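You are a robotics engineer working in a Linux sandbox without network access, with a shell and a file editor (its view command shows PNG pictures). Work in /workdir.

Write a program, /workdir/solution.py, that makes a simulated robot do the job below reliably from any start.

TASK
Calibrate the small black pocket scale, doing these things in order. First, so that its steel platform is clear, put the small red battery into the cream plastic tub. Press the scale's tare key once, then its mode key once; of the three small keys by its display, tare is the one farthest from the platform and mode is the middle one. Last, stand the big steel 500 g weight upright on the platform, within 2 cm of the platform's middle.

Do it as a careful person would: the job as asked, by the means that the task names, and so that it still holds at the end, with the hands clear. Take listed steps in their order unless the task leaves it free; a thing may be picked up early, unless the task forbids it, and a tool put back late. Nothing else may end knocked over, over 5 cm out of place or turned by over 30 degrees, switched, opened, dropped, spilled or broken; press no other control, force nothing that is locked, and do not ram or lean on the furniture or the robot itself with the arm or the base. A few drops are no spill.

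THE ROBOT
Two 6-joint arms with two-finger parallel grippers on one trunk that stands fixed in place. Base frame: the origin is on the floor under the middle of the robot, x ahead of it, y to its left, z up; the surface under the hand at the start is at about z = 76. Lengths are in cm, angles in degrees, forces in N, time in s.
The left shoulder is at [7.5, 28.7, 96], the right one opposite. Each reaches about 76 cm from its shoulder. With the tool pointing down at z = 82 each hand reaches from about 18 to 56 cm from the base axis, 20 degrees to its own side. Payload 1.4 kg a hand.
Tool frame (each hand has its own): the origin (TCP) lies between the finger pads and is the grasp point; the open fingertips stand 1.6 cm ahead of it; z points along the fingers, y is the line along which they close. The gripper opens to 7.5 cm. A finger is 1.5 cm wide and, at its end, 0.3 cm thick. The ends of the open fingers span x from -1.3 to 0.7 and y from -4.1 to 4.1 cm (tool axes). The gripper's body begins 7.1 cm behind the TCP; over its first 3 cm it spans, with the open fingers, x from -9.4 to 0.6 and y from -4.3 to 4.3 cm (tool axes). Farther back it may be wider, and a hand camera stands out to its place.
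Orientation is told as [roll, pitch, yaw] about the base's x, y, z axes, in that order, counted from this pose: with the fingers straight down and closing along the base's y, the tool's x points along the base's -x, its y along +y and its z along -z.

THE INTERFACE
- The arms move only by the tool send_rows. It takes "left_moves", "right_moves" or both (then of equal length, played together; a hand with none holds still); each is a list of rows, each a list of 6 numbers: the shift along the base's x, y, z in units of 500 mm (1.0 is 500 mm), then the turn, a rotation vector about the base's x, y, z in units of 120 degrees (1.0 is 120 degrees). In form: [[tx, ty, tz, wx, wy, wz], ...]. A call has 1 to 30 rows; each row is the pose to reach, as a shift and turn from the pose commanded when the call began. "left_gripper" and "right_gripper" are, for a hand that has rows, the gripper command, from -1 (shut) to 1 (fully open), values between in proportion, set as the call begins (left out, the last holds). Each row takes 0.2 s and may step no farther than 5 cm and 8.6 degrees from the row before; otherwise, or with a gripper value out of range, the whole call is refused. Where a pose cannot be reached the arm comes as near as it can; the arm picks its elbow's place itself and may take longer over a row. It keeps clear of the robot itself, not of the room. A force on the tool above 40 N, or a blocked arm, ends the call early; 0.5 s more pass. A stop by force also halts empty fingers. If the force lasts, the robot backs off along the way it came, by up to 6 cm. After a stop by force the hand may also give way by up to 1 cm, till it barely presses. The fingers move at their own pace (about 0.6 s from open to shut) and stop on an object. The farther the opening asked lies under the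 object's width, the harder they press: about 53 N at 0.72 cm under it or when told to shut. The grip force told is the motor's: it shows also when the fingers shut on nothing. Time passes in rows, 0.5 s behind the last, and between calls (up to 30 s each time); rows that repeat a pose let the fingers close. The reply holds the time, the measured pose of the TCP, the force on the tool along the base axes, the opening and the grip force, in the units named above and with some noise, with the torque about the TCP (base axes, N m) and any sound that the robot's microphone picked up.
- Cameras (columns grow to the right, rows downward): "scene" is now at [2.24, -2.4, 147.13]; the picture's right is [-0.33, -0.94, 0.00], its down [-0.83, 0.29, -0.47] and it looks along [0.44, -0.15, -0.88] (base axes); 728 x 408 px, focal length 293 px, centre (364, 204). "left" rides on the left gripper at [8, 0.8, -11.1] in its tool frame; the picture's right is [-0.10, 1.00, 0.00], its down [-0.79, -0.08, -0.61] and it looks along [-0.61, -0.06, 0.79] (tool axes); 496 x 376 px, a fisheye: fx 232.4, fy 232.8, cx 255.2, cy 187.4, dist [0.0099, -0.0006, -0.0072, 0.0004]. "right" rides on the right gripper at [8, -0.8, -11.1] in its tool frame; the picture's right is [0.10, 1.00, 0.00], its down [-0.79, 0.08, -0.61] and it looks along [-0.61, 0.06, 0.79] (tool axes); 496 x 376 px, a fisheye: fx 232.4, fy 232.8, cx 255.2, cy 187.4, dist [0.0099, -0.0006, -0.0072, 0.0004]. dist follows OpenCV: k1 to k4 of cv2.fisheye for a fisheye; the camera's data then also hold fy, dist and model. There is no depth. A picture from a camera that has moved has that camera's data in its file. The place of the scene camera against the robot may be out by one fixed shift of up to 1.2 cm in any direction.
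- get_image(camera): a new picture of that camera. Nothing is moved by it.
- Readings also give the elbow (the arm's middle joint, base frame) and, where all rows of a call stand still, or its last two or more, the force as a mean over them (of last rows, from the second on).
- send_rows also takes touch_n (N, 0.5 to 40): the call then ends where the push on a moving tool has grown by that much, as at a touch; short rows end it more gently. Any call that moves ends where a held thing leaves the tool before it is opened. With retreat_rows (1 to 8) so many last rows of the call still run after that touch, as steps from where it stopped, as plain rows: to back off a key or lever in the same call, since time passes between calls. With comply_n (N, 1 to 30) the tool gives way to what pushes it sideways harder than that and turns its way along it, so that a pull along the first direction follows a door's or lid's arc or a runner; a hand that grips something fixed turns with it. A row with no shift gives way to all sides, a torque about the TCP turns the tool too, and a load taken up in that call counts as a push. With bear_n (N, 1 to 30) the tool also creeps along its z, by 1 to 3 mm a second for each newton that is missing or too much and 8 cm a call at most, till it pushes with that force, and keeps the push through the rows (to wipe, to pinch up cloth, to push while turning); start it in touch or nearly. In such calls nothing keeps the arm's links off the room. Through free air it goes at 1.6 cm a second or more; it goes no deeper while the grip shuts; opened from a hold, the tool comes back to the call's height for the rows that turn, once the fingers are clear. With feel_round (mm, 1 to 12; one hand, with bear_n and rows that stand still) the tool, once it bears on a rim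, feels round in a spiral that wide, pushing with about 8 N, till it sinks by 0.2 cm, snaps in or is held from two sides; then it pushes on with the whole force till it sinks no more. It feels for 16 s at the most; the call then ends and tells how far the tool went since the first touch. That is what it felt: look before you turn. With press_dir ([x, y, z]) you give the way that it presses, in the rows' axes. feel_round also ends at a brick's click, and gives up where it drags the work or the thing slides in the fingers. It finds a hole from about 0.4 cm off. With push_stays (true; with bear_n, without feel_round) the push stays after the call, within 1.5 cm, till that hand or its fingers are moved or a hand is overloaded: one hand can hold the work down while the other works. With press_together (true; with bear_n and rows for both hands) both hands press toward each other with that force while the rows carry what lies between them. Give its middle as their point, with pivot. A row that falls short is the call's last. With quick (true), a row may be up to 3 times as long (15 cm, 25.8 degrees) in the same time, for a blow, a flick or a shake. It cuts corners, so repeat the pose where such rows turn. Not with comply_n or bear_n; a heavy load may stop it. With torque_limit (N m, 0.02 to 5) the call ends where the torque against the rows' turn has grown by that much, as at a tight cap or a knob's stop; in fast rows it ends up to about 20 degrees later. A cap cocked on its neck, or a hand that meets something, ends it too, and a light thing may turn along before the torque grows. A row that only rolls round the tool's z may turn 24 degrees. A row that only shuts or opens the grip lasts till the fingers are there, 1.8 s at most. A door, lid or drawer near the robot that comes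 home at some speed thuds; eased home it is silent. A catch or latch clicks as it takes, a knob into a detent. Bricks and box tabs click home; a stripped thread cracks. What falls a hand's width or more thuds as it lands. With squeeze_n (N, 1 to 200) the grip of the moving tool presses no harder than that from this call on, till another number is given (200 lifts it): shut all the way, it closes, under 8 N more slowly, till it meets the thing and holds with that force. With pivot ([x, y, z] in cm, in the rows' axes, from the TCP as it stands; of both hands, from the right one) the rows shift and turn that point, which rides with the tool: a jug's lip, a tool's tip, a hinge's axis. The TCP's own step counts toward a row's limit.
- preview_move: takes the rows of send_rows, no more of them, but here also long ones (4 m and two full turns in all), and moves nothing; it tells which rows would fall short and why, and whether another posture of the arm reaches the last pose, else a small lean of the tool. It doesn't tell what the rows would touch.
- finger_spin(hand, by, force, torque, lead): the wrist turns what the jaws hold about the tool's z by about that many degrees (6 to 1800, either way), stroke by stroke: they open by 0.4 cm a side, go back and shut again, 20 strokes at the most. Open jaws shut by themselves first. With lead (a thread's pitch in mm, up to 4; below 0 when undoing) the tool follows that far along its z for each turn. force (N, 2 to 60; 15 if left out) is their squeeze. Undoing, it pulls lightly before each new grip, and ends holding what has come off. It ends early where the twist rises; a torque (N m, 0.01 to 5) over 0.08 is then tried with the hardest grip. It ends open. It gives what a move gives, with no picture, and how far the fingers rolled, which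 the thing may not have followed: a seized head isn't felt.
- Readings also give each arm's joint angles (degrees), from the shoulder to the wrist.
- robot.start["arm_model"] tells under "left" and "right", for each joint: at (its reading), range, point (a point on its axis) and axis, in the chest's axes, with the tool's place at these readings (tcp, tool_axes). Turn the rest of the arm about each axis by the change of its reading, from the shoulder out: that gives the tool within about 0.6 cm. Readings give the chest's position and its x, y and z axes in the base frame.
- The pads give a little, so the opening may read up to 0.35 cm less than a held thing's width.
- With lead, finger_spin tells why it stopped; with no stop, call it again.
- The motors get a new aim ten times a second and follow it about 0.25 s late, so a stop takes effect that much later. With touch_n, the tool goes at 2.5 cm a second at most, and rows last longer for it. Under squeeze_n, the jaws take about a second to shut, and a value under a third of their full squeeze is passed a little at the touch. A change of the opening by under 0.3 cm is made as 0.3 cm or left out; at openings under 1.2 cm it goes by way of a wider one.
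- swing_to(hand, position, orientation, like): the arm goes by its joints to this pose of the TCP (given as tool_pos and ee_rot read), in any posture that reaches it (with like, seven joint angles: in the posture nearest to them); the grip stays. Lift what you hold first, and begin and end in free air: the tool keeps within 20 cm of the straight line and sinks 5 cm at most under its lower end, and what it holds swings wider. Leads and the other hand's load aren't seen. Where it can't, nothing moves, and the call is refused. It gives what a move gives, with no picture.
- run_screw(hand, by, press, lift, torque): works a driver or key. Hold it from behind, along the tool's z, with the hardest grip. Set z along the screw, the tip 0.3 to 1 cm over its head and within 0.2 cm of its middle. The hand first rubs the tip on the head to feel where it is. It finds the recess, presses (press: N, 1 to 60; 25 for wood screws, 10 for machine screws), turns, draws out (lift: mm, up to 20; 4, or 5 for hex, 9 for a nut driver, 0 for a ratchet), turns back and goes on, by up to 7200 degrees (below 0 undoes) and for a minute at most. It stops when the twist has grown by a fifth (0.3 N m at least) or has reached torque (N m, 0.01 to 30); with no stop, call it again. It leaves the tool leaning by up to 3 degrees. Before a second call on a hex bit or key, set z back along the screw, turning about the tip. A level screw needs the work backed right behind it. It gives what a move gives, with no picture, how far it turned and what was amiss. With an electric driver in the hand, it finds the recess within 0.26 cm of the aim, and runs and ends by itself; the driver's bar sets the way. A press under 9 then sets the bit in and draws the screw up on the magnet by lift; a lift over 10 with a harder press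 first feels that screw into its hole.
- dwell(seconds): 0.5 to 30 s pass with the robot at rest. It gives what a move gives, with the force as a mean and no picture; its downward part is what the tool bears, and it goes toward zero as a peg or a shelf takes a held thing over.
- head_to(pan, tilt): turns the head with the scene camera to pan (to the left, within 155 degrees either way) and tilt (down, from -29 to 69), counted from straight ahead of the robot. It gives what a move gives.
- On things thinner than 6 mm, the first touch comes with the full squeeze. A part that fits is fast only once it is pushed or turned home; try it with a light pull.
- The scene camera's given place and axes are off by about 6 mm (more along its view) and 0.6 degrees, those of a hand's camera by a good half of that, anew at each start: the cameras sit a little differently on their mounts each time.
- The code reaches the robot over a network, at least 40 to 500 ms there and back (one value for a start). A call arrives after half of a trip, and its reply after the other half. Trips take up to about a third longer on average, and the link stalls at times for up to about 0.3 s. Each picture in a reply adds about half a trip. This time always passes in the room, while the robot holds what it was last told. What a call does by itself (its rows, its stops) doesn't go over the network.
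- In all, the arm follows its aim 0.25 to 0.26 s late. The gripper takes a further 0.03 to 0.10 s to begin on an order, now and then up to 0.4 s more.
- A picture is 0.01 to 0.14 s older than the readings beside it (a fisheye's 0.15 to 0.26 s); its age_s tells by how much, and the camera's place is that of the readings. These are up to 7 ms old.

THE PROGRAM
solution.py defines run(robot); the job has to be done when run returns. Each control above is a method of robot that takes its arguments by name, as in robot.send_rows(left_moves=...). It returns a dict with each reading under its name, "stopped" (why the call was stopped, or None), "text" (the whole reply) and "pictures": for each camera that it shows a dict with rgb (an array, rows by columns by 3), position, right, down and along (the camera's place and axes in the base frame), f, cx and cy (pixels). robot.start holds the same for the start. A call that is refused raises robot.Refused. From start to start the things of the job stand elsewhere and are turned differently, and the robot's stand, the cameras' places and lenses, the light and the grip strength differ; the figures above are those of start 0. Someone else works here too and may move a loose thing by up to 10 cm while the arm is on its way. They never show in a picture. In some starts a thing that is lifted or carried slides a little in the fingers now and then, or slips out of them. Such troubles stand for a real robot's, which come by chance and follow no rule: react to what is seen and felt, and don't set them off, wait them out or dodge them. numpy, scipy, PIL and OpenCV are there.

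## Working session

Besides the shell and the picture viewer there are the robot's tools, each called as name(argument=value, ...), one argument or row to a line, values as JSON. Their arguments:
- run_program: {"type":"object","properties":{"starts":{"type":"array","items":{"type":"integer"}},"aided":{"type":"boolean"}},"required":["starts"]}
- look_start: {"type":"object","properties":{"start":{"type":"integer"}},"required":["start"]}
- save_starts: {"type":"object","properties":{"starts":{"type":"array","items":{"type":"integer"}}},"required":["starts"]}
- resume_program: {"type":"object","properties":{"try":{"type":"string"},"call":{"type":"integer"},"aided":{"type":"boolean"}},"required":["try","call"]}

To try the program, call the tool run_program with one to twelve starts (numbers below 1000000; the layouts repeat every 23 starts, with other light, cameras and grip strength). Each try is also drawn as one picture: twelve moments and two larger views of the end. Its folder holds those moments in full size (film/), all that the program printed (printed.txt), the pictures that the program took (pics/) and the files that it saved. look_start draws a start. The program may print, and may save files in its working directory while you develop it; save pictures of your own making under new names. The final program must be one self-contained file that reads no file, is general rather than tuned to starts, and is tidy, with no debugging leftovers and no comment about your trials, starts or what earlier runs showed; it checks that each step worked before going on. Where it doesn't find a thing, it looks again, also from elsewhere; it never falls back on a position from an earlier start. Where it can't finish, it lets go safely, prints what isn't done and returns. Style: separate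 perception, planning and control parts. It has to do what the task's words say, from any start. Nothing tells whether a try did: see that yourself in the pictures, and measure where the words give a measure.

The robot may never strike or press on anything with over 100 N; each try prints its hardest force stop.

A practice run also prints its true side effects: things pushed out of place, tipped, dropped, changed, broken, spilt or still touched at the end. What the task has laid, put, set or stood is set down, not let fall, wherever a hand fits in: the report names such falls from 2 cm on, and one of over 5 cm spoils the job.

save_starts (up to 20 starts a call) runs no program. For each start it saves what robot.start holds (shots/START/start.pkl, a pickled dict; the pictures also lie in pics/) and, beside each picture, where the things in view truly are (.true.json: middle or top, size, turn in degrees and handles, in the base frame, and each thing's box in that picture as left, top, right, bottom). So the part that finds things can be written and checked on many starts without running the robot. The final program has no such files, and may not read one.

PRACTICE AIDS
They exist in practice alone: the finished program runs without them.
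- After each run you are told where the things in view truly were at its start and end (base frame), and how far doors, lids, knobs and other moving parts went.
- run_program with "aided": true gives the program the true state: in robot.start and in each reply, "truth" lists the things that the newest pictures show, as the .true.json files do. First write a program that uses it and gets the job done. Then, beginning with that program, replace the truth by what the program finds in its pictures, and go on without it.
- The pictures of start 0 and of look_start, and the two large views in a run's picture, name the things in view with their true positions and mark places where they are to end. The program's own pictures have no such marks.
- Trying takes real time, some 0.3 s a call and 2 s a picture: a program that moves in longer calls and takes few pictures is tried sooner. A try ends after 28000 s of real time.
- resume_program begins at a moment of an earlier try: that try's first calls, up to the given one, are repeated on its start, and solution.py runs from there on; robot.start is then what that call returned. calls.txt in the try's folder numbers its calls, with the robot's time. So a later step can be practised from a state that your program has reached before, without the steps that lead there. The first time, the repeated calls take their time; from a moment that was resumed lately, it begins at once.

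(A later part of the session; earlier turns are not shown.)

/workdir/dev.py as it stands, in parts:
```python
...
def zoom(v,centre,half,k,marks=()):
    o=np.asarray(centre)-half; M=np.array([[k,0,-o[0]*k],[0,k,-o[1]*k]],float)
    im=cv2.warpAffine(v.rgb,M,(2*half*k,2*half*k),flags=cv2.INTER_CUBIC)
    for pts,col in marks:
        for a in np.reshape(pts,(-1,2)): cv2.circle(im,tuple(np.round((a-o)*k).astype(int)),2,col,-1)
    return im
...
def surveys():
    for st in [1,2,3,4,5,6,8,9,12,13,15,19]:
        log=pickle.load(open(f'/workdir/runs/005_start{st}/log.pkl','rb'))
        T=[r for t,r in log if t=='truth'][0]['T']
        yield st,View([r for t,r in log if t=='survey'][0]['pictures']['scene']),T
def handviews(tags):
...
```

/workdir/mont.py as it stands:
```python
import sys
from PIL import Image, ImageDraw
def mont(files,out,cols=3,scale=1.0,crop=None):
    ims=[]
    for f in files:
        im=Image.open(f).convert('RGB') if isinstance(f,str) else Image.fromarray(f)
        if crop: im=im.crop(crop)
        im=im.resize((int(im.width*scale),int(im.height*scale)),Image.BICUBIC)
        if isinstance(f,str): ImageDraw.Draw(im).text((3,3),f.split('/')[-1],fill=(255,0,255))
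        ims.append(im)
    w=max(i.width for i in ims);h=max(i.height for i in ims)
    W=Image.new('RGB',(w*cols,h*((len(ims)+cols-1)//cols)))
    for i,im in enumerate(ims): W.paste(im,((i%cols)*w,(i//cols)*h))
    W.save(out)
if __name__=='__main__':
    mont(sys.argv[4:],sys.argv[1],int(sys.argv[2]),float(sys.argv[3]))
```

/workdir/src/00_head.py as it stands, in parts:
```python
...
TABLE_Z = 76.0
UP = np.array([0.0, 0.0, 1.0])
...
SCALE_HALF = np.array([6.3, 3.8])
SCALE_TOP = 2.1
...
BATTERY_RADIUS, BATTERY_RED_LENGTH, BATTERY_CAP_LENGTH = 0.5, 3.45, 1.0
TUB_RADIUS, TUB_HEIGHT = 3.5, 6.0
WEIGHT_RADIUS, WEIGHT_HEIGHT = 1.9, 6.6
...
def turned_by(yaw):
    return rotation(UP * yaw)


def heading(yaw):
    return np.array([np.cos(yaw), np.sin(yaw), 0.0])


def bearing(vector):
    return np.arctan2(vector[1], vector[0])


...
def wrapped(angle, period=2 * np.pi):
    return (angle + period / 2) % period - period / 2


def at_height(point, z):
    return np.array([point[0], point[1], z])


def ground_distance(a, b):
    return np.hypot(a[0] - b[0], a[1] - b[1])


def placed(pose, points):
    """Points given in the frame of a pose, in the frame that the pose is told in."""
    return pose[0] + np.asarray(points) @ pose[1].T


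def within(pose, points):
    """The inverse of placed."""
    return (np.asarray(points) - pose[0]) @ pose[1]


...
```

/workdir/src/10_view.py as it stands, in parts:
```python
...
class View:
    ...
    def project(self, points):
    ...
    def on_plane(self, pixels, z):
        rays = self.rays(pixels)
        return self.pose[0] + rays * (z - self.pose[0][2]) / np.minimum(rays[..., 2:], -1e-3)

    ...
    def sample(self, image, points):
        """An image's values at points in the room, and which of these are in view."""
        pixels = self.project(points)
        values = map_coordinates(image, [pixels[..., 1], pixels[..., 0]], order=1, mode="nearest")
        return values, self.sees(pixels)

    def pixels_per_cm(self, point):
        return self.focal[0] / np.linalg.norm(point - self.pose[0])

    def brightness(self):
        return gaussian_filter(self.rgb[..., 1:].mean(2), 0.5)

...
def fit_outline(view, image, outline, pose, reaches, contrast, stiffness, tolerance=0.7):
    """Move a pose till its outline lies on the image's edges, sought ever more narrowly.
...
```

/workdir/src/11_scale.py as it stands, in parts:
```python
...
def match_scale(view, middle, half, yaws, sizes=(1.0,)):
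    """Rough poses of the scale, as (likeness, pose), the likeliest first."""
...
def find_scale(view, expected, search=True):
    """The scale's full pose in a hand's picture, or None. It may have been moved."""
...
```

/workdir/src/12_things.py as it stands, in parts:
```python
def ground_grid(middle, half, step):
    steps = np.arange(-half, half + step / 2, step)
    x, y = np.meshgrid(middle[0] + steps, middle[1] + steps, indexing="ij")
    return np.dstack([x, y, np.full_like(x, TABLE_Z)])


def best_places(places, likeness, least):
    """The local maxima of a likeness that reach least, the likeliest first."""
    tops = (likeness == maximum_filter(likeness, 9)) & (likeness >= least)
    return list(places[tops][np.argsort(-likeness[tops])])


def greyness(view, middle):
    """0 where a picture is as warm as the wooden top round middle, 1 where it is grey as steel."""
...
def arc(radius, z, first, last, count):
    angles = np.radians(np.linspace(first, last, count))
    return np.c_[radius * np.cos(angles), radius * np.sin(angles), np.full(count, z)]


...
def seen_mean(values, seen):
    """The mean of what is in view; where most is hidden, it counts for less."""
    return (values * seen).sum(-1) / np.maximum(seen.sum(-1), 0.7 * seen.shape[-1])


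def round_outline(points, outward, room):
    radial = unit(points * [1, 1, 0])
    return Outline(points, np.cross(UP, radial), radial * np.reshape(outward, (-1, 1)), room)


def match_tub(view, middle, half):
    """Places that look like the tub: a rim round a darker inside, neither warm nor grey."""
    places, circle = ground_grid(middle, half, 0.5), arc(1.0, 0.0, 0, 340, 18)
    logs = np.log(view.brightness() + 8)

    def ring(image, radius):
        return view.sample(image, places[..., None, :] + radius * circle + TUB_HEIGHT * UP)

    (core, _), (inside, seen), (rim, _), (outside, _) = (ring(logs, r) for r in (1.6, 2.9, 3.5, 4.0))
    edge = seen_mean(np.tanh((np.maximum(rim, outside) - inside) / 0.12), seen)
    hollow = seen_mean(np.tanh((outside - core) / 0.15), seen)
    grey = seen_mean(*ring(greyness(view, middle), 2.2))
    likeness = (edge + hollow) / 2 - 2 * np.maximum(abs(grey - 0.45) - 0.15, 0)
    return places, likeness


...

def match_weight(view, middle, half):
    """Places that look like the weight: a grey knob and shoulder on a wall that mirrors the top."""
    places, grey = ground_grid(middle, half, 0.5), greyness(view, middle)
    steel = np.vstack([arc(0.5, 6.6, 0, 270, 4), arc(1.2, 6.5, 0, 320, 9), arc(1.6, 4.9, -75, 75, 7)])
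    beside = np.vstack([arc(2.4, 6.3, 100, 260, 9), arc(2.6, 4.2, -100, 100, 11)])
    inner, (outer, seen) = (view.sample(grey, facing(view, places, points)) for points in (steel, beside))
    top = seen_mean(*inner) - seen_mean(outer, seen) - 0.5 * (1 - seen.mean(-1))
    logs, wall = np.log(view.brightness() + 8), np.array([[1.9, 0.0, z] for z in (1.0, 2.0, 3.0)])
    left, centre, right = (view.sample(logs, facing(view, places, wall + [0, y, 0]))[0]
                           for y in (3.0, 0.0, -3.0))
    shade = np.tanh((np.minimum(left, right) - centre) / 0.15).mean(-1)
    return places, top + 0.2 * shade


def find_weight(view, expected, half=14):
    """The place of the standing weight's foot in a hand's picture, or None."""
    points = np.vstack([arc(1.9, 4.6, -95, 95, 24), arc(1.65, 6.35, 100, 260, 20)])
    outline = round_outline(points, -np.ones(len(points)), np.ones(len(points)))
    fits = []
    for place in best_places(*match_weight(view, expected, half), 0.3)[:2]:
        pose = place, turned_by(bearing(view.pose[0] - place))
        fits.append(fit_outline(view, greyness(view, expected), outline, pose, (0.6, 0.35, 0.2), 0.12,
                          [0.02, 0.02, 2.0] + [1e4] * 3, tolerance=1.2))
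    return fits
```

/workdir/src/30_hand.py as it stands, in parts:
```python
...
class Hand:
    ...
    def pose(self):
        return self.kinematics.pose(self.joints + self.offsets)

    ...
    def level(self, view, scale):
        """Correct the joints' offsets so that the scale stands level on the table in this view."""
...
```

```bash
cd /workdir; python3 - <<'E'
s=open('/workdir/src/12_things.py').read()
a=s.index('def match_tub'); b=s.index('def match_weight'); c=s.index('def find_weight')
s=s[:a]+'''def best_fit(fits, least):
    """The place of the best fit, if that is good enough. Fitting ends at a very good one."""
    best = None
    for fit in fits:
        if fit.score >= (best.score if best else least) and fit.visible > 0.5:
            best = fit
            if fit.score > 0.8:
                break
    return best


def match_tub(view, middle, half):
    """How much places look like the tub: a thin pale rim round a dim inside, half as warm as wood."""
    places, circle = ground_grid(middle, half, 0.5), arc(1.0, 0.0, 0, 345, 24)
    logs = np.log(view.brightness() + 8)
    size = 2 * int(0.2 * view.pixels_per_cm(middle) + 0.7) + 1
    ridges = maximum_filter(cv2.morphologyEx(logs, cv2.MORPH_TOPHAT, np.ones((size + 2,) * 2)), size)

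    def ring(image, radius):
        return view.sample(image, places[..., None, :] + radius * circle + TUB_HEIGHT * UP)

    (core, _), (outside, _), (rim, seen), (plain, _) = (
        ring(logs, 1.6), ring(logs, 4.2), ring(ridges, TUB_RADIUS), ring(ridges, 2.4))
    shape = seen_mean(np.tanh((rim - plain) / 0.06) + np.tanh((outside - core) / 0.15), seen) / 2
    grey = seen_mean(*ring(greyness(view, middle), 2.2))
    return places, shape - 2 * np.maximum(abs(grey - 0.45) - 0.25, 0)


def find_tub(view, expected, half=14):
    """The place of the tub's foot in a hand's picture, or None."""
    points = np.vstack([arc(TUB_RADIUS + side * 0.06, TUB_HEIGHT, 0, 354, 60) for side in (-1, 1)])
    outline = round_outline(points, np.repeat([1, -1], 60), np.repeat([1.0, 0.2], 60))
    image = view.brightness()
    return best_fit((fit_outline(view, image, outline, (place, np.eye(3)), (0.7, 0.5, 0.2, 0.15), 3,
                                 [0.02, 0.02, 1.0] + [1e4] * 3, tolerance=1.0)
                     for place in best_places(*match_tub(view, expected, half), 0.3)[:6]), 0.55)


'''+s[b:c]+'''def find_weight(view, expected, half=14):
    """The place of the standing weight's foot in a hand's picture, or None."""
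    points = np.vstack([arc(1.82, 4.6, -95, 95, 24), arc(1.58, 6.35, 100, 260, 20)])
    outline = round_outline(points, -np.ones(len(points)), np.ones(len(points)))
    image = greyness(view, expected)
    return best_fit((fit_outline(view, image, outline, (place, turned_by(bearing(view.pose[0] - place))),
                                 (0.6, 0.35, 0.2), 0.12, [0.02, 0.02, 2.0] + [1e4] * 3, tolerance=1.2)
                     for place in best_places(*match_weight(view, expected, half), 0.45)[:4]), 0.62)


'''
s=s.replace('TUB_RADIUS, TUB_HEIGHT = 3.5','TUB_RADIUS, TUB_HEIGHT = 3.48')
open('/workdir/src/12_things.py','w').write(s)
E
sed -i 's/TUB_RADIUS, TUB_HEIGHT = 3.5,/TUB_RADIUS, TUB_HEIGHT = 3.48,/' src/00_head.py
cat > t18.py <<'E'
from dev import *
for st,v,T in surveys():
    sc=T['pocket scale']
    for f,n in ((match_tub,'spent battery tub'),):
        t0=time.time(); P,L=f(v,np.array(sc['centre']),50); b=best_places(P,L,0.1)[:3]
        print(st,[((p-T[n]['centre'])[:2].round(1).tolist(),L[(P==p).all(-1)][0].round(2).item()) for p in b])
ims={'tub':[],'weight':[]}; bad=[]; E={'tub':[],'weight':[]}; S={'tub':[],'weight':[]}
for st,tag,h,v,T,p,exp in handviews(('tub','weight')):
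    n,m,f={'tub':('spent battery tub',match_tub,find_tub),'weight':('calibration weight',match_weight,find_weight)}[tag]
    c=at_height(T[n]['centre'],76); sp=find_scale(v,exp)
    if sp is not None: sp=h.level(v,sp)
    x=f(v,c)
    if x is None or ground_distance(x.pose[0],c)>4: print(st,tag,'FAIL',x); bad.append(zoom(v,v.project(c+[0,0,4]),70,3)); continue
    S[tag].append(x.score)
    if sp is not None:
        e=x.pose[0]-placed(sp,within(exp,c)); R=turned_by(bearing(v.pose[0]-c)); d=v.pose[0]-c
        e2=(v.pose[0]+(x.pose[0]+[0,0,5.5]-v.pose[0])*(81.5-v.pose[0][2])/(x.pose[0][2]+5.5-v.pose[0][2]))-placed(sp,within(exp,c))
        E[tag].append(np.r_[e@R,(e2@R)[:2],np.degrees(np.arctan2(np.hypot(*d[:2]),d[2]-5))])
    pts=np.vstack([arc(3.48,6,0,354,40),arc(2.8,0,0,354,30)]) if tag=='tub' else np.vstack([arc(1.9,4.6,-95,95,12),arc(1.65,6.35,100,260,10),arc(1.9,0,-90,90,12)])
    ims[tag].append(zoom(v,v.project(x.pose[0]+[0,0,4]),(60 if tag=='tub' else 45),(3 if tag=='tub' else 4),[(v.project(placed(x.pose,pts)),(255,0,255))]))
for k in E: print(k,np.sort(S[k])[:6],len(E[k]),'median',np.median(E[k],0),'sd',np.std(E[k],0))
mont(ims['tub'][1::6]+ims['weight'][2::6]+bad,'v/a.png',6,.8)
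E
python3 t18.py
```

```text
1 [([0.8, 1.1], 0.89), ([26.8, 35.1], 0.6), ([55.3, 18.1], 0.6)]
2 [([1.6, 0.8], 0.89), ([51.6, 8.8], 0.59), ([23.1, 26.3], 0.57)]
3 [([1.4, -0.6], 0.83), ([-1.1, -10.6], 0.59), ([40.9, -1.6], 0.52)]
4 [([2.2, 1.1], 0.77), ([21.7, -63.9], 0.68), ([-10.3, -48.9], 0.63)]
5 [([1.3, 0.5], 0.79), ([46.8, -1.0], 0.74), ([18.3, 16.0], 0.64)]
6 [([-0.7, -0.4], 0.92), ([53.8, 5.1], 0.69), ([9.8, 1.1], 0.59)]
8 [([-0.2, -0.8], 0.81), ([51.3, -2.8], 0.6), ([21.8, 14.2], 0.58)]
9 [([-1.3, -0.3], 0.92), ([43.7, 7.7], 0.67), ([16.2, 24.2], 0.62)]
12 [([0.4, -0.7], 0.83), ([48.9, 6.3], 0.66), ([19.4, 23.3], 0.61)]
13 [([-0.1, 0.0], 0.98), ([20.4, 25.0], 0.72), ([48.4, 8.5], 0.59)]
15 [([0.2, 0.3], 0.9), ([14.2, 5.3], 0.61), ([58.7, 8.8], 0.61)]
19 [([1.0, 0.7], 0.96), ([57.0, 12.2], 0.7), ([28.0, 28.7], 0.64)]
5 weight FAIL Fit(pose=(array([ 36.61, -15.89,  76.32]), array([[-0.93,  0.36, -0.  ],
       [-0.36, -0.93,  0.  ],
       [ 0.  ,  0.  ,  1.  ]])), score=np.float64(0.9318181818181818), visible=np.float64(1.0))
5 weight FAIL Fit(pose=(array([ 36.44, -15.14,  76.65]), array([[-0.9 ,  0.44,  0.  ],
       [-0.44, -0.9 ,  0.  ],
       [ 0.  ,  0.  ,  1.  ]])), score=np.float64(0.8863636363636364), visible=np.float64(1.0))
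5 weight FAIL Fit(pose=(array([ 38.01, -14.9 ,  77.86]), array([[-0.93,  0.38, -0.  ],
       [-0.38, -0.93, -0.  ],
       [-0.  ,  0.  ,  1.  ]])), score=np.float64(0.7954545454545454), visible=np.float64(1.0))
tub [0.69 0.71 0.8  0.82 0.84 0.85] 29 median [-0.03  0.06 -0.19  0.04  0.06 28.5 ] sd [0.3  0.3  0.39 0.2  0.3  7.27]
weight [0.68 0.77 0.8  0.84 0.86 0.86] 30 median [-0.27 -0.1  -0.37 -0.13 -0.1  38.59] sd [0.25 0.61 0.32 0.26 0.62 9.  ]
```

View /workdir/v/a.png

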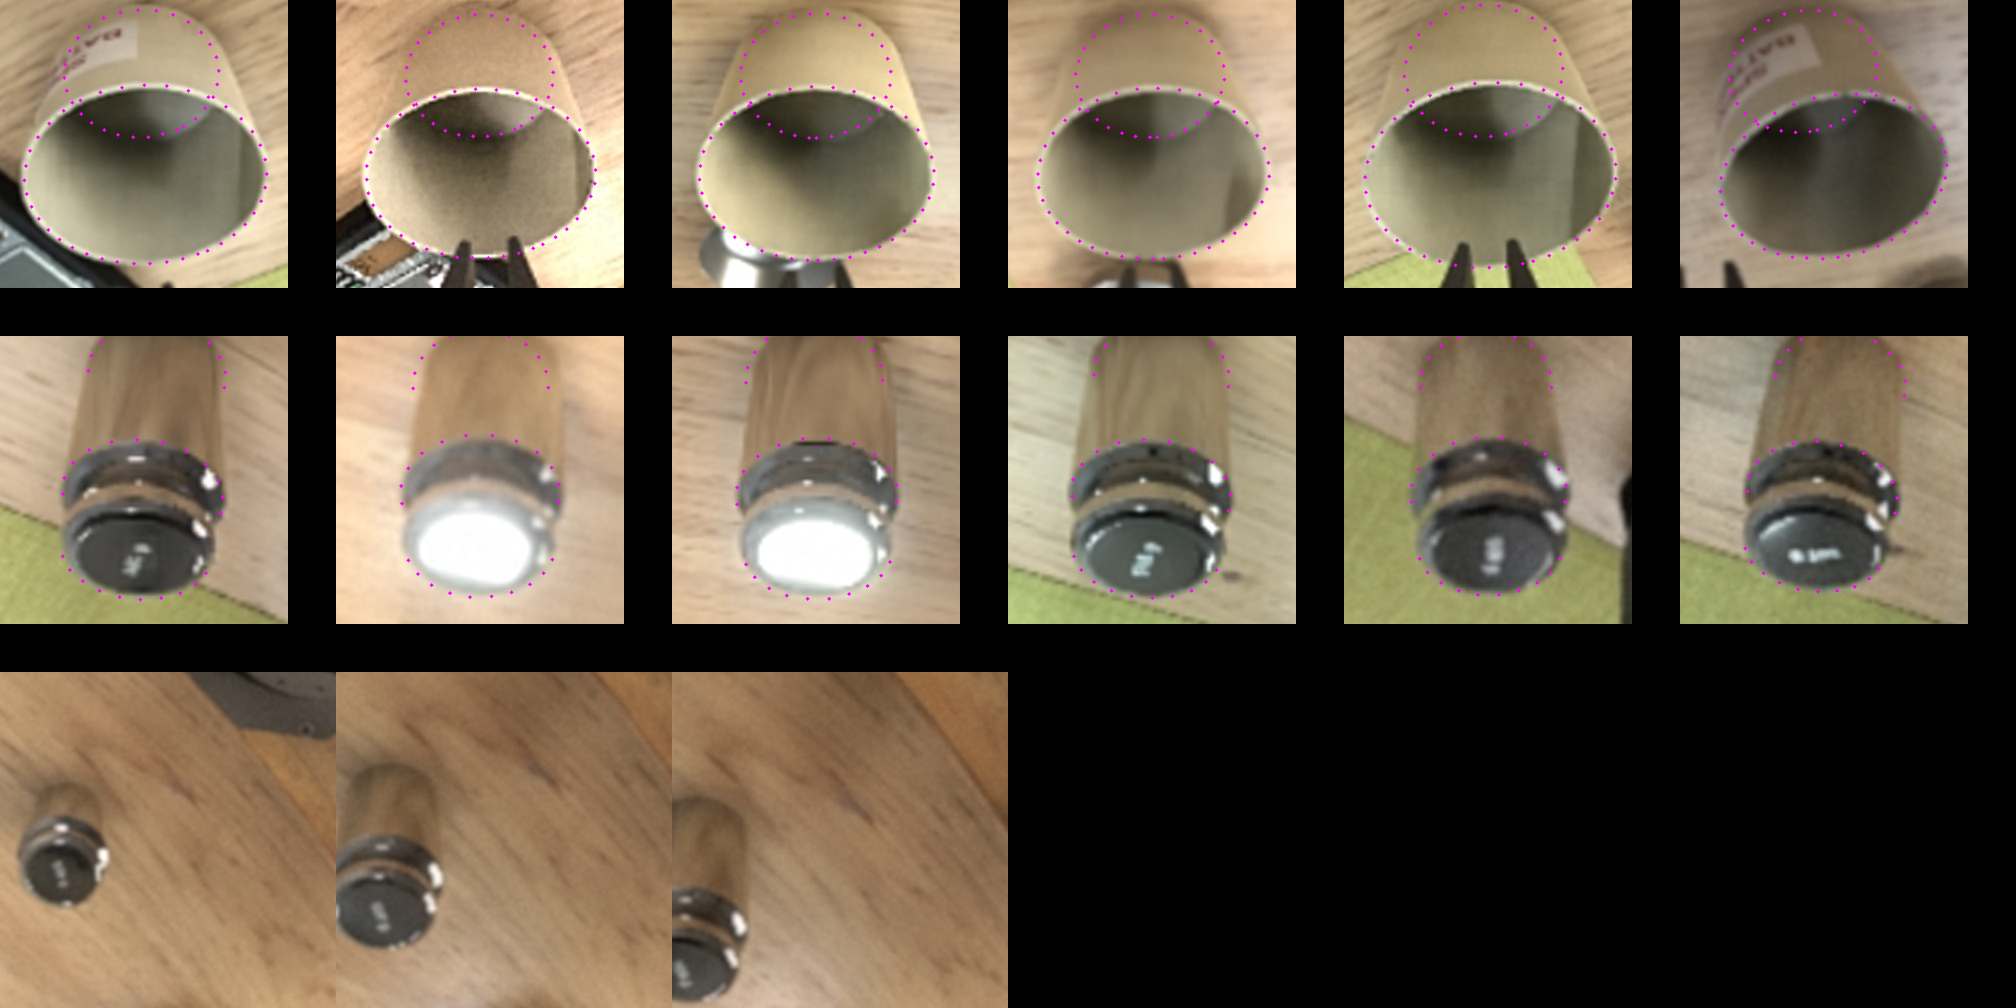

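```bash
cd /workdir; sed -i 's/arc(1.82, 4.6, -95, 95, 24), arc(1.58, 6.35/arc(1.79, 4.6, -95, 95, 24), arc(1.55, 6.35/' src/12_things.py
cat > src/13_battery.py <<'E'
@dataclass
class Battery:
    red_middle: np.ndarray
    axis: np.ndarray
    cap_ahead: float       # evidence that the pale cap is at the end that axis points to
    on_scale: bool

    @property
    def middle(self):
        return self.red_middle + self.axis * np.tanh(self.cap_ahead) * BATTERY_CAP_LENGTH / 2


def redness(view):
    red, green, blue = np.moveaxis(np.log(view.rgb + 20.0), 2, 0)
    value = red - green - 0.5 * np.maximum(green - blue, 0)
    return (value - np.median(value)) * ~view.hidden


def red_patches(view, ppc):
    """The outlines of the red patches in a picture, with the lettering on them filled in."""
    size = int(0.5 * ppc) | 1
    red = (gaussian_filter(redness(view), 0.6) > min(0.28, 0.05 * ppc)).astype(np.uint8)
    red = cv2.morphologyEx(red, cv2.MORPH_CLOSE, cv2.getStructuringElement(cv2.MORPH_ELLIPSE, (size, size)))
    outlines = cv2.findContours(red, cv2.RETR_EXTERNAL, cv2.CHAIN_APPROX_NONE)[0]
    return [outline[:, 0].astype(float) for outline in outlines if cv2.contourArea(outline) > 0.4 * ppc ** 2]


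def cap_evidence(view, middle, axis):
    """Above 0 if the end that axis points to looks more like the pale cap than the other end."""
    logs = np.log(view.rgb + 20.0)
    side, top = np.cross(UP, axis), middle + 0.2 * UP

    def colour(along, across=0.0):
        points = [top + (along + a) * axis + (across + b) * side for a in (-0.15, 0, 0.15) for b in (-0.15, 0, 0.15)]
        return np.array([np.median(view.sample(logs[..., c], np.array(points))[0]) for c in range(3)])

    white = colour(0.0)[0]

    def likeness(along):
        end = colour(along)
        standing_out = min(abs(end - colour(along, across)).mean() for across in (-1.0, 1.0))
        return min(standing_out, 0.3) - min(abs(end - white).mean(), 0.5) - min(end[0] - end[2], 0.3)

    reach = BATTERY_RED_LENGTH / 2 + 0.45
    return 4 * (likeness(reach) - likeness(-reach))


def find_battery(view, scale, near, within_cm):
    """The red battery nearest to a place, lying on the scale or on the table, or None."""
    found = []
    for patch in red_patches(view, view.pixels_per_cm(near)):
        on_top = view.on_plane(patch, TABLE_Z + SCALE_TOP + BATTERY_RADIUS)
        on_scale = bool((abs(within(scale, on_top.mean(0))[:2]) < SCALE_HALF - 0.1).all())
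        points = on_top if on_scale else view.on_plane(patch, TABLE_Z + BATTERY_RADIUS)
        moments = cv2.moments(cv2.convexHull(points[:, :2].astype(np.float32)))
        axis = heading(np.arctan2(2 * moments["mu11"], moments["mu20"] - moments["mu02"]) / 2)
        length, width = np.ptp(points @ axis), np.ptp(points @ np.cross(UP, axis))
        if 2.3 < length < 5.0 and 0.5 < width < min(2.4, 0.7 * length):
            middle = at_height(np.array([moments["m10"], moments["m01"]]) / moments["m00"], points[0, 2])
            if ground_distance(middle, near) < within_cm:
                found.append(Battery(middle, axis, cap_evidence(view, middle, axis), on_scale))
    return min(found, key=lambda battery: ground_distance(battery.red_middle, near), default=None)


E
cat > t19.py <<'E'
from dev import *
for st,v,T in surveys():
    sc=T['pocket scale']; s=match_scale(v,np.array(sc['centre']),12,[np.radians(sc['yaw']+90)])[0][1]
    b=find_battery(v,s,s[0],45); print(st,b and within(s,b.red_middle),end='; ')
print()
row={}
for st,tag,h,v,T,p,exp in handviews(('bat',)):
    if p is None: continue
    b=find_battery(v,p,p[0],20); t=T['battery']
    if b is None: print(st,'none'); continue
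    ax=exp[1].T@heading(np.radians(t['yaw'])); mine=p[1].T@b.axis; s=np.sign(mine@ax); e=within(p,b.red_middle)-within(exp,t['centre'])
    row.setdefault(st,[]).append('%.2f %.2f %3d cap %.1f'%(e@ax,e@np.cross(UP,ax),np.degrees(wrapped(bearing(mine)-bearing(ax),np.pi)),s*b.cap_ahead))
for st in row: print(st,' | '.join(row[st]))
E
python3 t19.py
```

```text
1 [5.02 2.31 2.6 ]; 2 [-1.04  1.4   2.6 ]; 3 [0.21 1.6  2.6 ]; 4 [-3.24 -0.67  2.6 ]; 5 [-0.63 -0.1   2.6 ]; 6 [ 3.73 -0.05  2.6 ]; 8 [ 0.37 -2.21  2.6 ]; 9 [2.38 1.15 2.6 ]; 12 [-4.88  2.64  2.6 ]; 13 [4.61 1.59 2.6 ]; 15 [-2.55 -3.39  2.6 ]; 19 [2.92 0.76 2.6 ]; 
1 -0.39 -0.09   0 cap 3.1 | -0.61 -0.04   0 cap 3.6 | -0.36 0.00   0 cap 2.0 | -0.49 -0.01  -1 cap 2.6
2 -0.64 0.04   0 cap 2.0 | -0.57 0.03   0 cap 1.0 | -0.29 0.05   2 cap -0.1 | -0.87 -0.00   0 cap 2.6
3 -0.55 0.05   0 cap 1.3 | -0.60 0.05   0 cap 1.1 | -0.33 0.05   0 cap 3.3 | -0.78 0.03  -1 cap 1.9
4 -0.63 0.06   0 cap -0.4 | -0.54 0.10   0 cap 2.2 | -0.75 0.04   0 cap 1.2 | -0.55 0.10   3 cap 1.9
5 -0.62 0.00   0 cap 1.7 | -0.51 -0.00   1 cap 1.8 | -0.53 0.02   0 cap 2.2 | -0.88 0.00   0 cap 2.1
6 -0.35 -0.13   1 cap 2.0 | -0.51 -0.14   0 cap 0.7 | -0.37 -0.04   0 cap 1.2 | -0.27 -0.03   2 cap 0.5
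8 -0.63 0.09   0 cap 3.3 | -0.54 0.09   1 cap 3.1 | -0.60 0.03   0 cap 2.5 | -0.62 0.00   0 cap 1.7
9 -0.58 0.14   0 cap 2.5 | -0.50 0.08   0 cap 0.9 | -0.49 0.04   4 cap 2.5
12 -0.53 0.01   0 cap 2.5 | -0.50 0.02  -1 cap 1.7 | -0.50 0.00  -1 cap 2.0 | -0.59 0.01   2 cap -1.0
13 -0.48 0.05  -1 cap 3.3 | -0.69 0.01   0 cap 2.9 | -0.58 -0.02   1 cap 2.6 | -0.75 0.03  -1 cap 3.2
15 -0.51 0.15   0 cap 0.9 | -0.49 0.06   0 cap 1.8 | -0.56 0.16   0 cap 1.0 | -0.38 0.08  -3 cap 2.5
19 -0.63 0.01   0 cap 2.8 | -0.67 -0.02   1 cap 2.9 | -0.77 0.01   0 cap 2.0 | -1.00 0.02  -1 cap 2.8
```

```bash
cd /workdir; ls; wc -l src/*.py; cat src/00_head.py src/10_view.py
```

```text
base.py
cam0.py
dev.py
exp1.py
finger.pkl
fits.pkl
kin.py
lst.py
mont.py
pics
rec.py
runs
sfit.py
shots
solution.py
src
start0
t1.py
t10.py
t11.py
t12.py
t13.py
t14.py
t15.py
t16.py
t17.py
t18.py
t19.py
t2.py
t3.py
t4.py
t5.py
t6.py
t7.py
t8.py
t9.py
v
  105 src/00_head.py
  181 src/10_view.py
   99 src/11_scale.py
  105 src/12_things.py
   64 src/13_battery.py
   57 src/20_kin.py
  107 src/30_hand.py
  718 total
"""Calibrate the pocket scale: battery into the tub, tare key, mode key, weight onto the platform.

Lengths are in cm and angles in radians, unless a name says otherwise. A pose is a pair
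(position, axes), with the axes as the columns of a matrix.
"""
from dataclasses import dataclass

import cv2
import numpy as np
from scipy.ndimage import gaussian_filter, map_coordinates, maximum_filter
from scipy.optimize import least_squares
from scipy.spatial.transform import Rotation

# ----------------------------------------------------------------------------------------------
# The things, the hand, and some geometry
# ----------------------------------------------------------------------------------------------

TABLE_Z = 76.0
UP = np.array([0.0, 0.0, 1.0])
FINGERS_DOWN = np.diag([-1.0, 1.0, -1.0])

# The scale's frame stands on the table under its middle; x runs from the keys to the platform.
SCALE_HALF = np.array([6.3, 3.8])
SCALE_TOP = 2.1
PLATFORM = np.array([1.4, 0.0, SCALE_TOP])
KEYS = {"tare": np.array([-4.91, -1.98, SCALE_TOP]),
        "mode": np.array([-4.26, -1.98, SCALE_TOP]),
        "power": np.array([-3.61, -1.98, SCALE_TOP])}

BATTERY_RADIUS, BATTERY_RED_LENGTH, BATTERY_CAP_LENGTH = 0.5, 3.45, 1.0
TUB_RADIUS, TUB_HEIGHT = 3.48, 6.0
WEIGHT_RADIUS, WEIGHT_HEIGHT = 1.9, 6.6

# Tool frame: the edge of the fingertips on the camera's side, and the outline of one finger
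# round its tip, with y counted from the finger's pad.
FULL_OPENING = 7.5
TIP_EDGE = np.array([0.54, 0.0, 1.66])
FINGER_OUTLINE = np.array([
    [0.75, 1.97, -4.39], [0.75, 1.65, -3.64], [0.75, 1.34, -2.89], [0.75, 1.02, -2.14],
    [0.75, 0.65, -1.14], [0.75, 0.52, -0.39], [0.75, 0.39, 0.36], [0.75, 0.27, 1.01],
    [0.54, 0.10, 1.66],
    [-0.73, 0.04, 1.41], [-1.11, 0.03, 0.91], [-1.54, 0.02, 0.36], [-2.12, 0.03, -0.39],
    [-2.70, 0.06, -1.14], [-3.28, 0.08, -1.89]])
FINGER_ROOT = np.array([[0.75, 0.0, -7.1], [0.75, 2.6, -7.1], [0.75, 2.4, -5.0], [-7.0, 0.0, -7.1]])


def rotation(vector):
    return cv2.Rodrigues(np.asarray(vector, float))[0]


def rotation_vector(matrix):
    return Rotation.from_matrix(matrix).as_rotvec()


def turned_by(yaw):
    return rotation(UP * yaw)


def heading(yaw):
    return np.array([np.cos(yaw), np.sin(yaw), 0.0])


def bearing(vector):
    return np.arctan2(vector[1], vector[0])


def unit(vectors):
    return vectors / (np.linalg.norm(vectors, axis=-1, keepdims=True) + 1e-12)


def wrapped(angle, period=2 * np.pi):
    return (angle + period / 2) % period - period / 2


def at_height(point, z):
    return np.array([point[0], point[1], z])


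def ground_distance(a, b):
    return np.hypot(a[0] - b[0], a[1] - b[1])


def placed(pose, points):
    """Points given in the frame of a pose, in the frame that the pose is told in."""
    return pose[0] + np.asarray(points) @ pose[1].T


def within(pose, points):
    """The inverse of placed."""
    return (np.asarray(points) - pose[0]) @ pose[1]


def relative(frame, pose):
    return within(frame, pose[0]), frame[1].T @ pose[1]


def composed(frame, pose):
    return placed(frame, pose[0]), frame[1] @ pose[1]


def between(start, end, share):
    turn = rotation_vector(end[1] @ start[1].T)
    return start[0] + share * (end[0] - start[0]), rotation(share * turn) @ start[1]


# ----------------------------------------------------------------------------------------------
# Perception: pictures in, places of things out
# ----------------------------------------------------------------------------------------------

def camera_pose(picture):
    left, _, right = np.linalg.svd(np.array([picture[k] for k in ("right", "down", "along")]).T)
    return np.array(picture["position"], float), left @ right


class View:
    """A picture, its lens, the camera's pose and the pixels that the robot's own hand hides."""

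    def __init__(self, picture, pose=None):
        self.rgb = np.ascontiguousarray(picture["rgb"])
        self.pose = pose or camera_pose(picture)
        self.focal = np.array([picture["f"], picture.get("fy", picture["f"])])
        self.centre = np.array([picture["cx"], picture["cy"]])
        self.fisheye = picture.get("dist")
        self.hidden = np.zeros(self.rgb.shape[:2], bool)

    def _distortion(self, angle):
        return 1 + angle ** 2 * np.polyval(self.fisheye[::-1], angle ** 2)

    def project(self, points):
        local = within(self.pose, points)
        if self.fisheye is None:
            return local[..., :2] / np.maximum(local[..., 2:], 1e-3) * self.focal + self.centre
        radius = np.linalg.norm(local[..., :2], axis=-1, keepdims=True) + 1e-9
        angle = np.arctan2(radius, local[..., 2:])
        angle = angle * self._distortion(np.minimum(angle, 1.4))
        return local[..., :2] * angle / radius * self.focal + self.centre

    def rays(self, pixels):
        flat = (np.asarray(pixels, float) - self.centre) / self.focal
        radius = np.linalg.norm(flat, axis=-1, keepdims=True) + 1e-9
        angle = np.arctan(radius) if self.fisheye is None else radius
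        if self.fisheye is not None:
            for _ in range(5):
                angle = radius / self._distortion(angle)
        return np.concatenate([flat * np.sin(angle) / radius, np.cos(angle)], -1) @ self.pose[1].T

    def on_plane(self, pixels, z):
        rays = self.rays(pixels)
        return self.pose[0] + rays * (z - self.pose[0][2]) / np.minimum(rays[..., 2:], -1e-3)

    def sees(self, pixels):
        last = np.array(self.hidden.shape[::-1]) - 1
        index = np.clip(np.round(pixels), 0, last).astype(int)
        inside = ((pixels > 2) & (pixels < last - 2)).all(-1)
        return inside & ~self.hidden[index[..., 1], index[..., 0]]

    def sample(self, image, points):
        """An image's values at points in the room, and which of these are in view."""
        pixels = self.project(points)
        values = map_coordinates(image, [pixels[..., 1], pixels[..., 0]], order=1, mode="nearest")
        return values, self.sees(pixels)

    def pixels_per_cm(self, point):
        return self.focal[0] / np.linalg.norm(point - self.pose[0])

    def brightness(self):
        return gaussian_filter(self.rgb[..., 1:].mean(2), 0.5)

    def hide_hand(self, tool, opening):
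        mask = np.zeros(self.hidden.shape, np.uint8)
        for side in (-1, 1):
            finger = (np.vstack([FINGER_OUTLINE, FINGER_ROOT]) + [0, opening / 2, 0]) * [1, side, 1]
            corners = np.round(self.project(placed(tool, finger))).astype(np.int32)
            cv2.fillConvexPoly(mask, cv2.convexHull(corners), 1)
        mask[int(self.project(placed(tool, [0.75, 0, -5.0]))[1]):] = 1
        self.hidden = cv2.dilate(mask, np.ones((9, 9), np.uint8)) > 0


class TopView:
    """A level patch at height z as seen from straight above: rows along x, columns along y."""

    def __init__(self, view, middle, half, z, resolution):
        self.resolution = resolution
        steps = np.arange(-half, half, 0.5 / resolution)
        x, y = np.meshgrid(middle[0] + steps, middle[1] + steps, indexing="ij")
        points = np.dstack([x, y, np.full_like(x, z)])
        pixels = view.project(points).astype(np.float32)
        rgb = cv2.remap(view.rgb, pixels[..., 0], pixels[..., 1], cv2.INTER_LINEAR,
                        borderMode=cv2.BORDER_REPLICATE)
        self.rgb, self.points, self.seen = (
            cv2.resize(layer.astype(np.float32), None, fx=0.5, fy=0.5, interpolation=cv2.INTER_AREA)
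            for layer in (rgb, points, view.sees(pixels)))

    def peaks(self, response, count, spacing):
        """The highest local maxima of a response, as (value, point)."""
        tops = response == maximum_filter(response, int(2 * spacing * self.resolution) + 1)
        order = np.argsort(-response[tops])[:count]
        return list(zip(response[tops][order], self.points[tops][order].astype(float)))


def correlate(image, kernel):
    return cv2.filter2D(image.astype(np.float32), -1, kernel.astype(np.float32),
                        borderType=cv2.BORDER_REPLICATE)


@dataclass
class Outline:
    """Points on a thing's edges, in its own frame."""
    points: np.ndarray
    along: np.ndarray      # the direction of the edge
    rising: np.ndarray     # the direction in which the picture's value rises
    room: np.ndarray       # how far the edge may be sought without mistaking another for it


@dataclass
class Fit:
    pose: tuple
    score: float           # the share of the visible outline that the picture confirms
    visible: float         # the share of the outline that is in view


def steepest_rise(image, pixels, normals, reach):
    """Where the image rises most along each normal, within reach pixels, and by how much."""
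    steps = np.arange(-reach - 1, reach + 1.01, 0.25)
    samples = pixels[:, None] + normals[:, None] * steps[:, None]
    profile = map_coordinates(image, [samples[..., 1], samples[..., 0]], order=1, mode="nearest")
    rise, steps = profile[:, 6:] - profile[:, :-6], steps[3:-3]
    before, here, after = rise[:, :-2], rise[:, 1:-1], rise[:, 2:]
    peaks = np.where((here > before) & (here >= after), here, 0.0)
    best = (peaks * np.exp(-0.35 * (steps[1:-1] / reach) ** 2)).argmax(1)
    pick = np.arange(len(best)), best
    bend = np.minimum(before[pick] - 2 * here[pick] + after[pick], -1e-9)
    offset = steps[1:-1][best] + 0.25 * np.clip((before[pick] - after[pick]) / (2 * bend), -1, 1)
    return pixels + normals * offset[:, None], peaks[pick]


def fit_outline(view, image, outline, pose, reaches, contrast, stiffness, tolerance=0.7):
    """Move a pose till its outline lies on the image's edges, sought ever more narrowly.

    stiffness holds the pose back, in pixels per cm of shift and per radian of turn. The blur
    that lets bright areas spread over dark ones is fitted along with the pose.
    """
    start, change = pose, np.zeros(7)
    ppc = view.pixels_per_cm(pose[0])

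    def moved(x):
        return start[0] + x[:3], rotation(x[3:6]) @ start[1]

    for reach in reaches:
        pixels, along, rising = (view.project(placed(pose, outline.points + 0.01 * way))
                                 for way in (0, outline.along, outline.rising))
        normals = unit((along - pixels)[:, ::-1] * [-1, 1])
        normals *= np.sign(((rising - pixels) * normals).sum(1, keepdims=True))
        reach_px = max(1.5, reach * ppc)
        found, strength = steepest_rise(image, pixels, normals, reach_px)
        visible = view.sees(pixels)
        used = visible & (strength > contrast) & (outline.room >= reach)
        if used.sum() < 10:
            return Fit(start, 0.0, visible.mean())

        def gaps(x):
            model = view.project(placed(moved(x), outline.points[used]))
            return ((model - found[used]) * normals[used]).sum(1) - x[6]

        softness = max(tolerance / 2, reach_px / 5)
        change = least_squares(
            lambda x: np.r_[np.sign(g := gaps(x)) * softness * np.sqrt(np.log1p((g / softness) ** 2)),
                            x[:6] * stiffness, 2 * x[6]],
            change, method="lm", max_nfev=200).x
        pose = moved(change)
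    return Fit(pose, (abs(gaps(change)) < tolerance).sum() / visible.sum(), visible.mean())


def find_fingers(view, tool, opening):
    """The tool's pose as the outline of its open fingers shows it."""
    along = np.gradient(FINGER_OUTLINE, axis=0)
    tip = FINGER_OUTLINE[:, 2].argmax()
    along[tip - 1], along[tip], along[tip + 1] = along[tip - 2], [0, 1, 0], along[tip + 2]
    rising = np.array([[0, 1, 0]] * tip + [[0, 0, 1]] + [[0, -1, 0]] * (len(along) - tip - 1))
    both = [np.vstack([part, part * [1, -1, 1]])
            for part in (FINGER_OUTLINE + [0, opening / 2, 0], along, rising)]
    outline = Outline(*both, np.full(2 * len(along), np.inf))
    return fit_outline(view, gaussian_filter(view.rgb.mean(2), 0.5), outline, tool,
                       (0.8, 0.7, 0.35, 0.18, 0.12), 15, [0.5] * 3 + [1e4] * 3)
```

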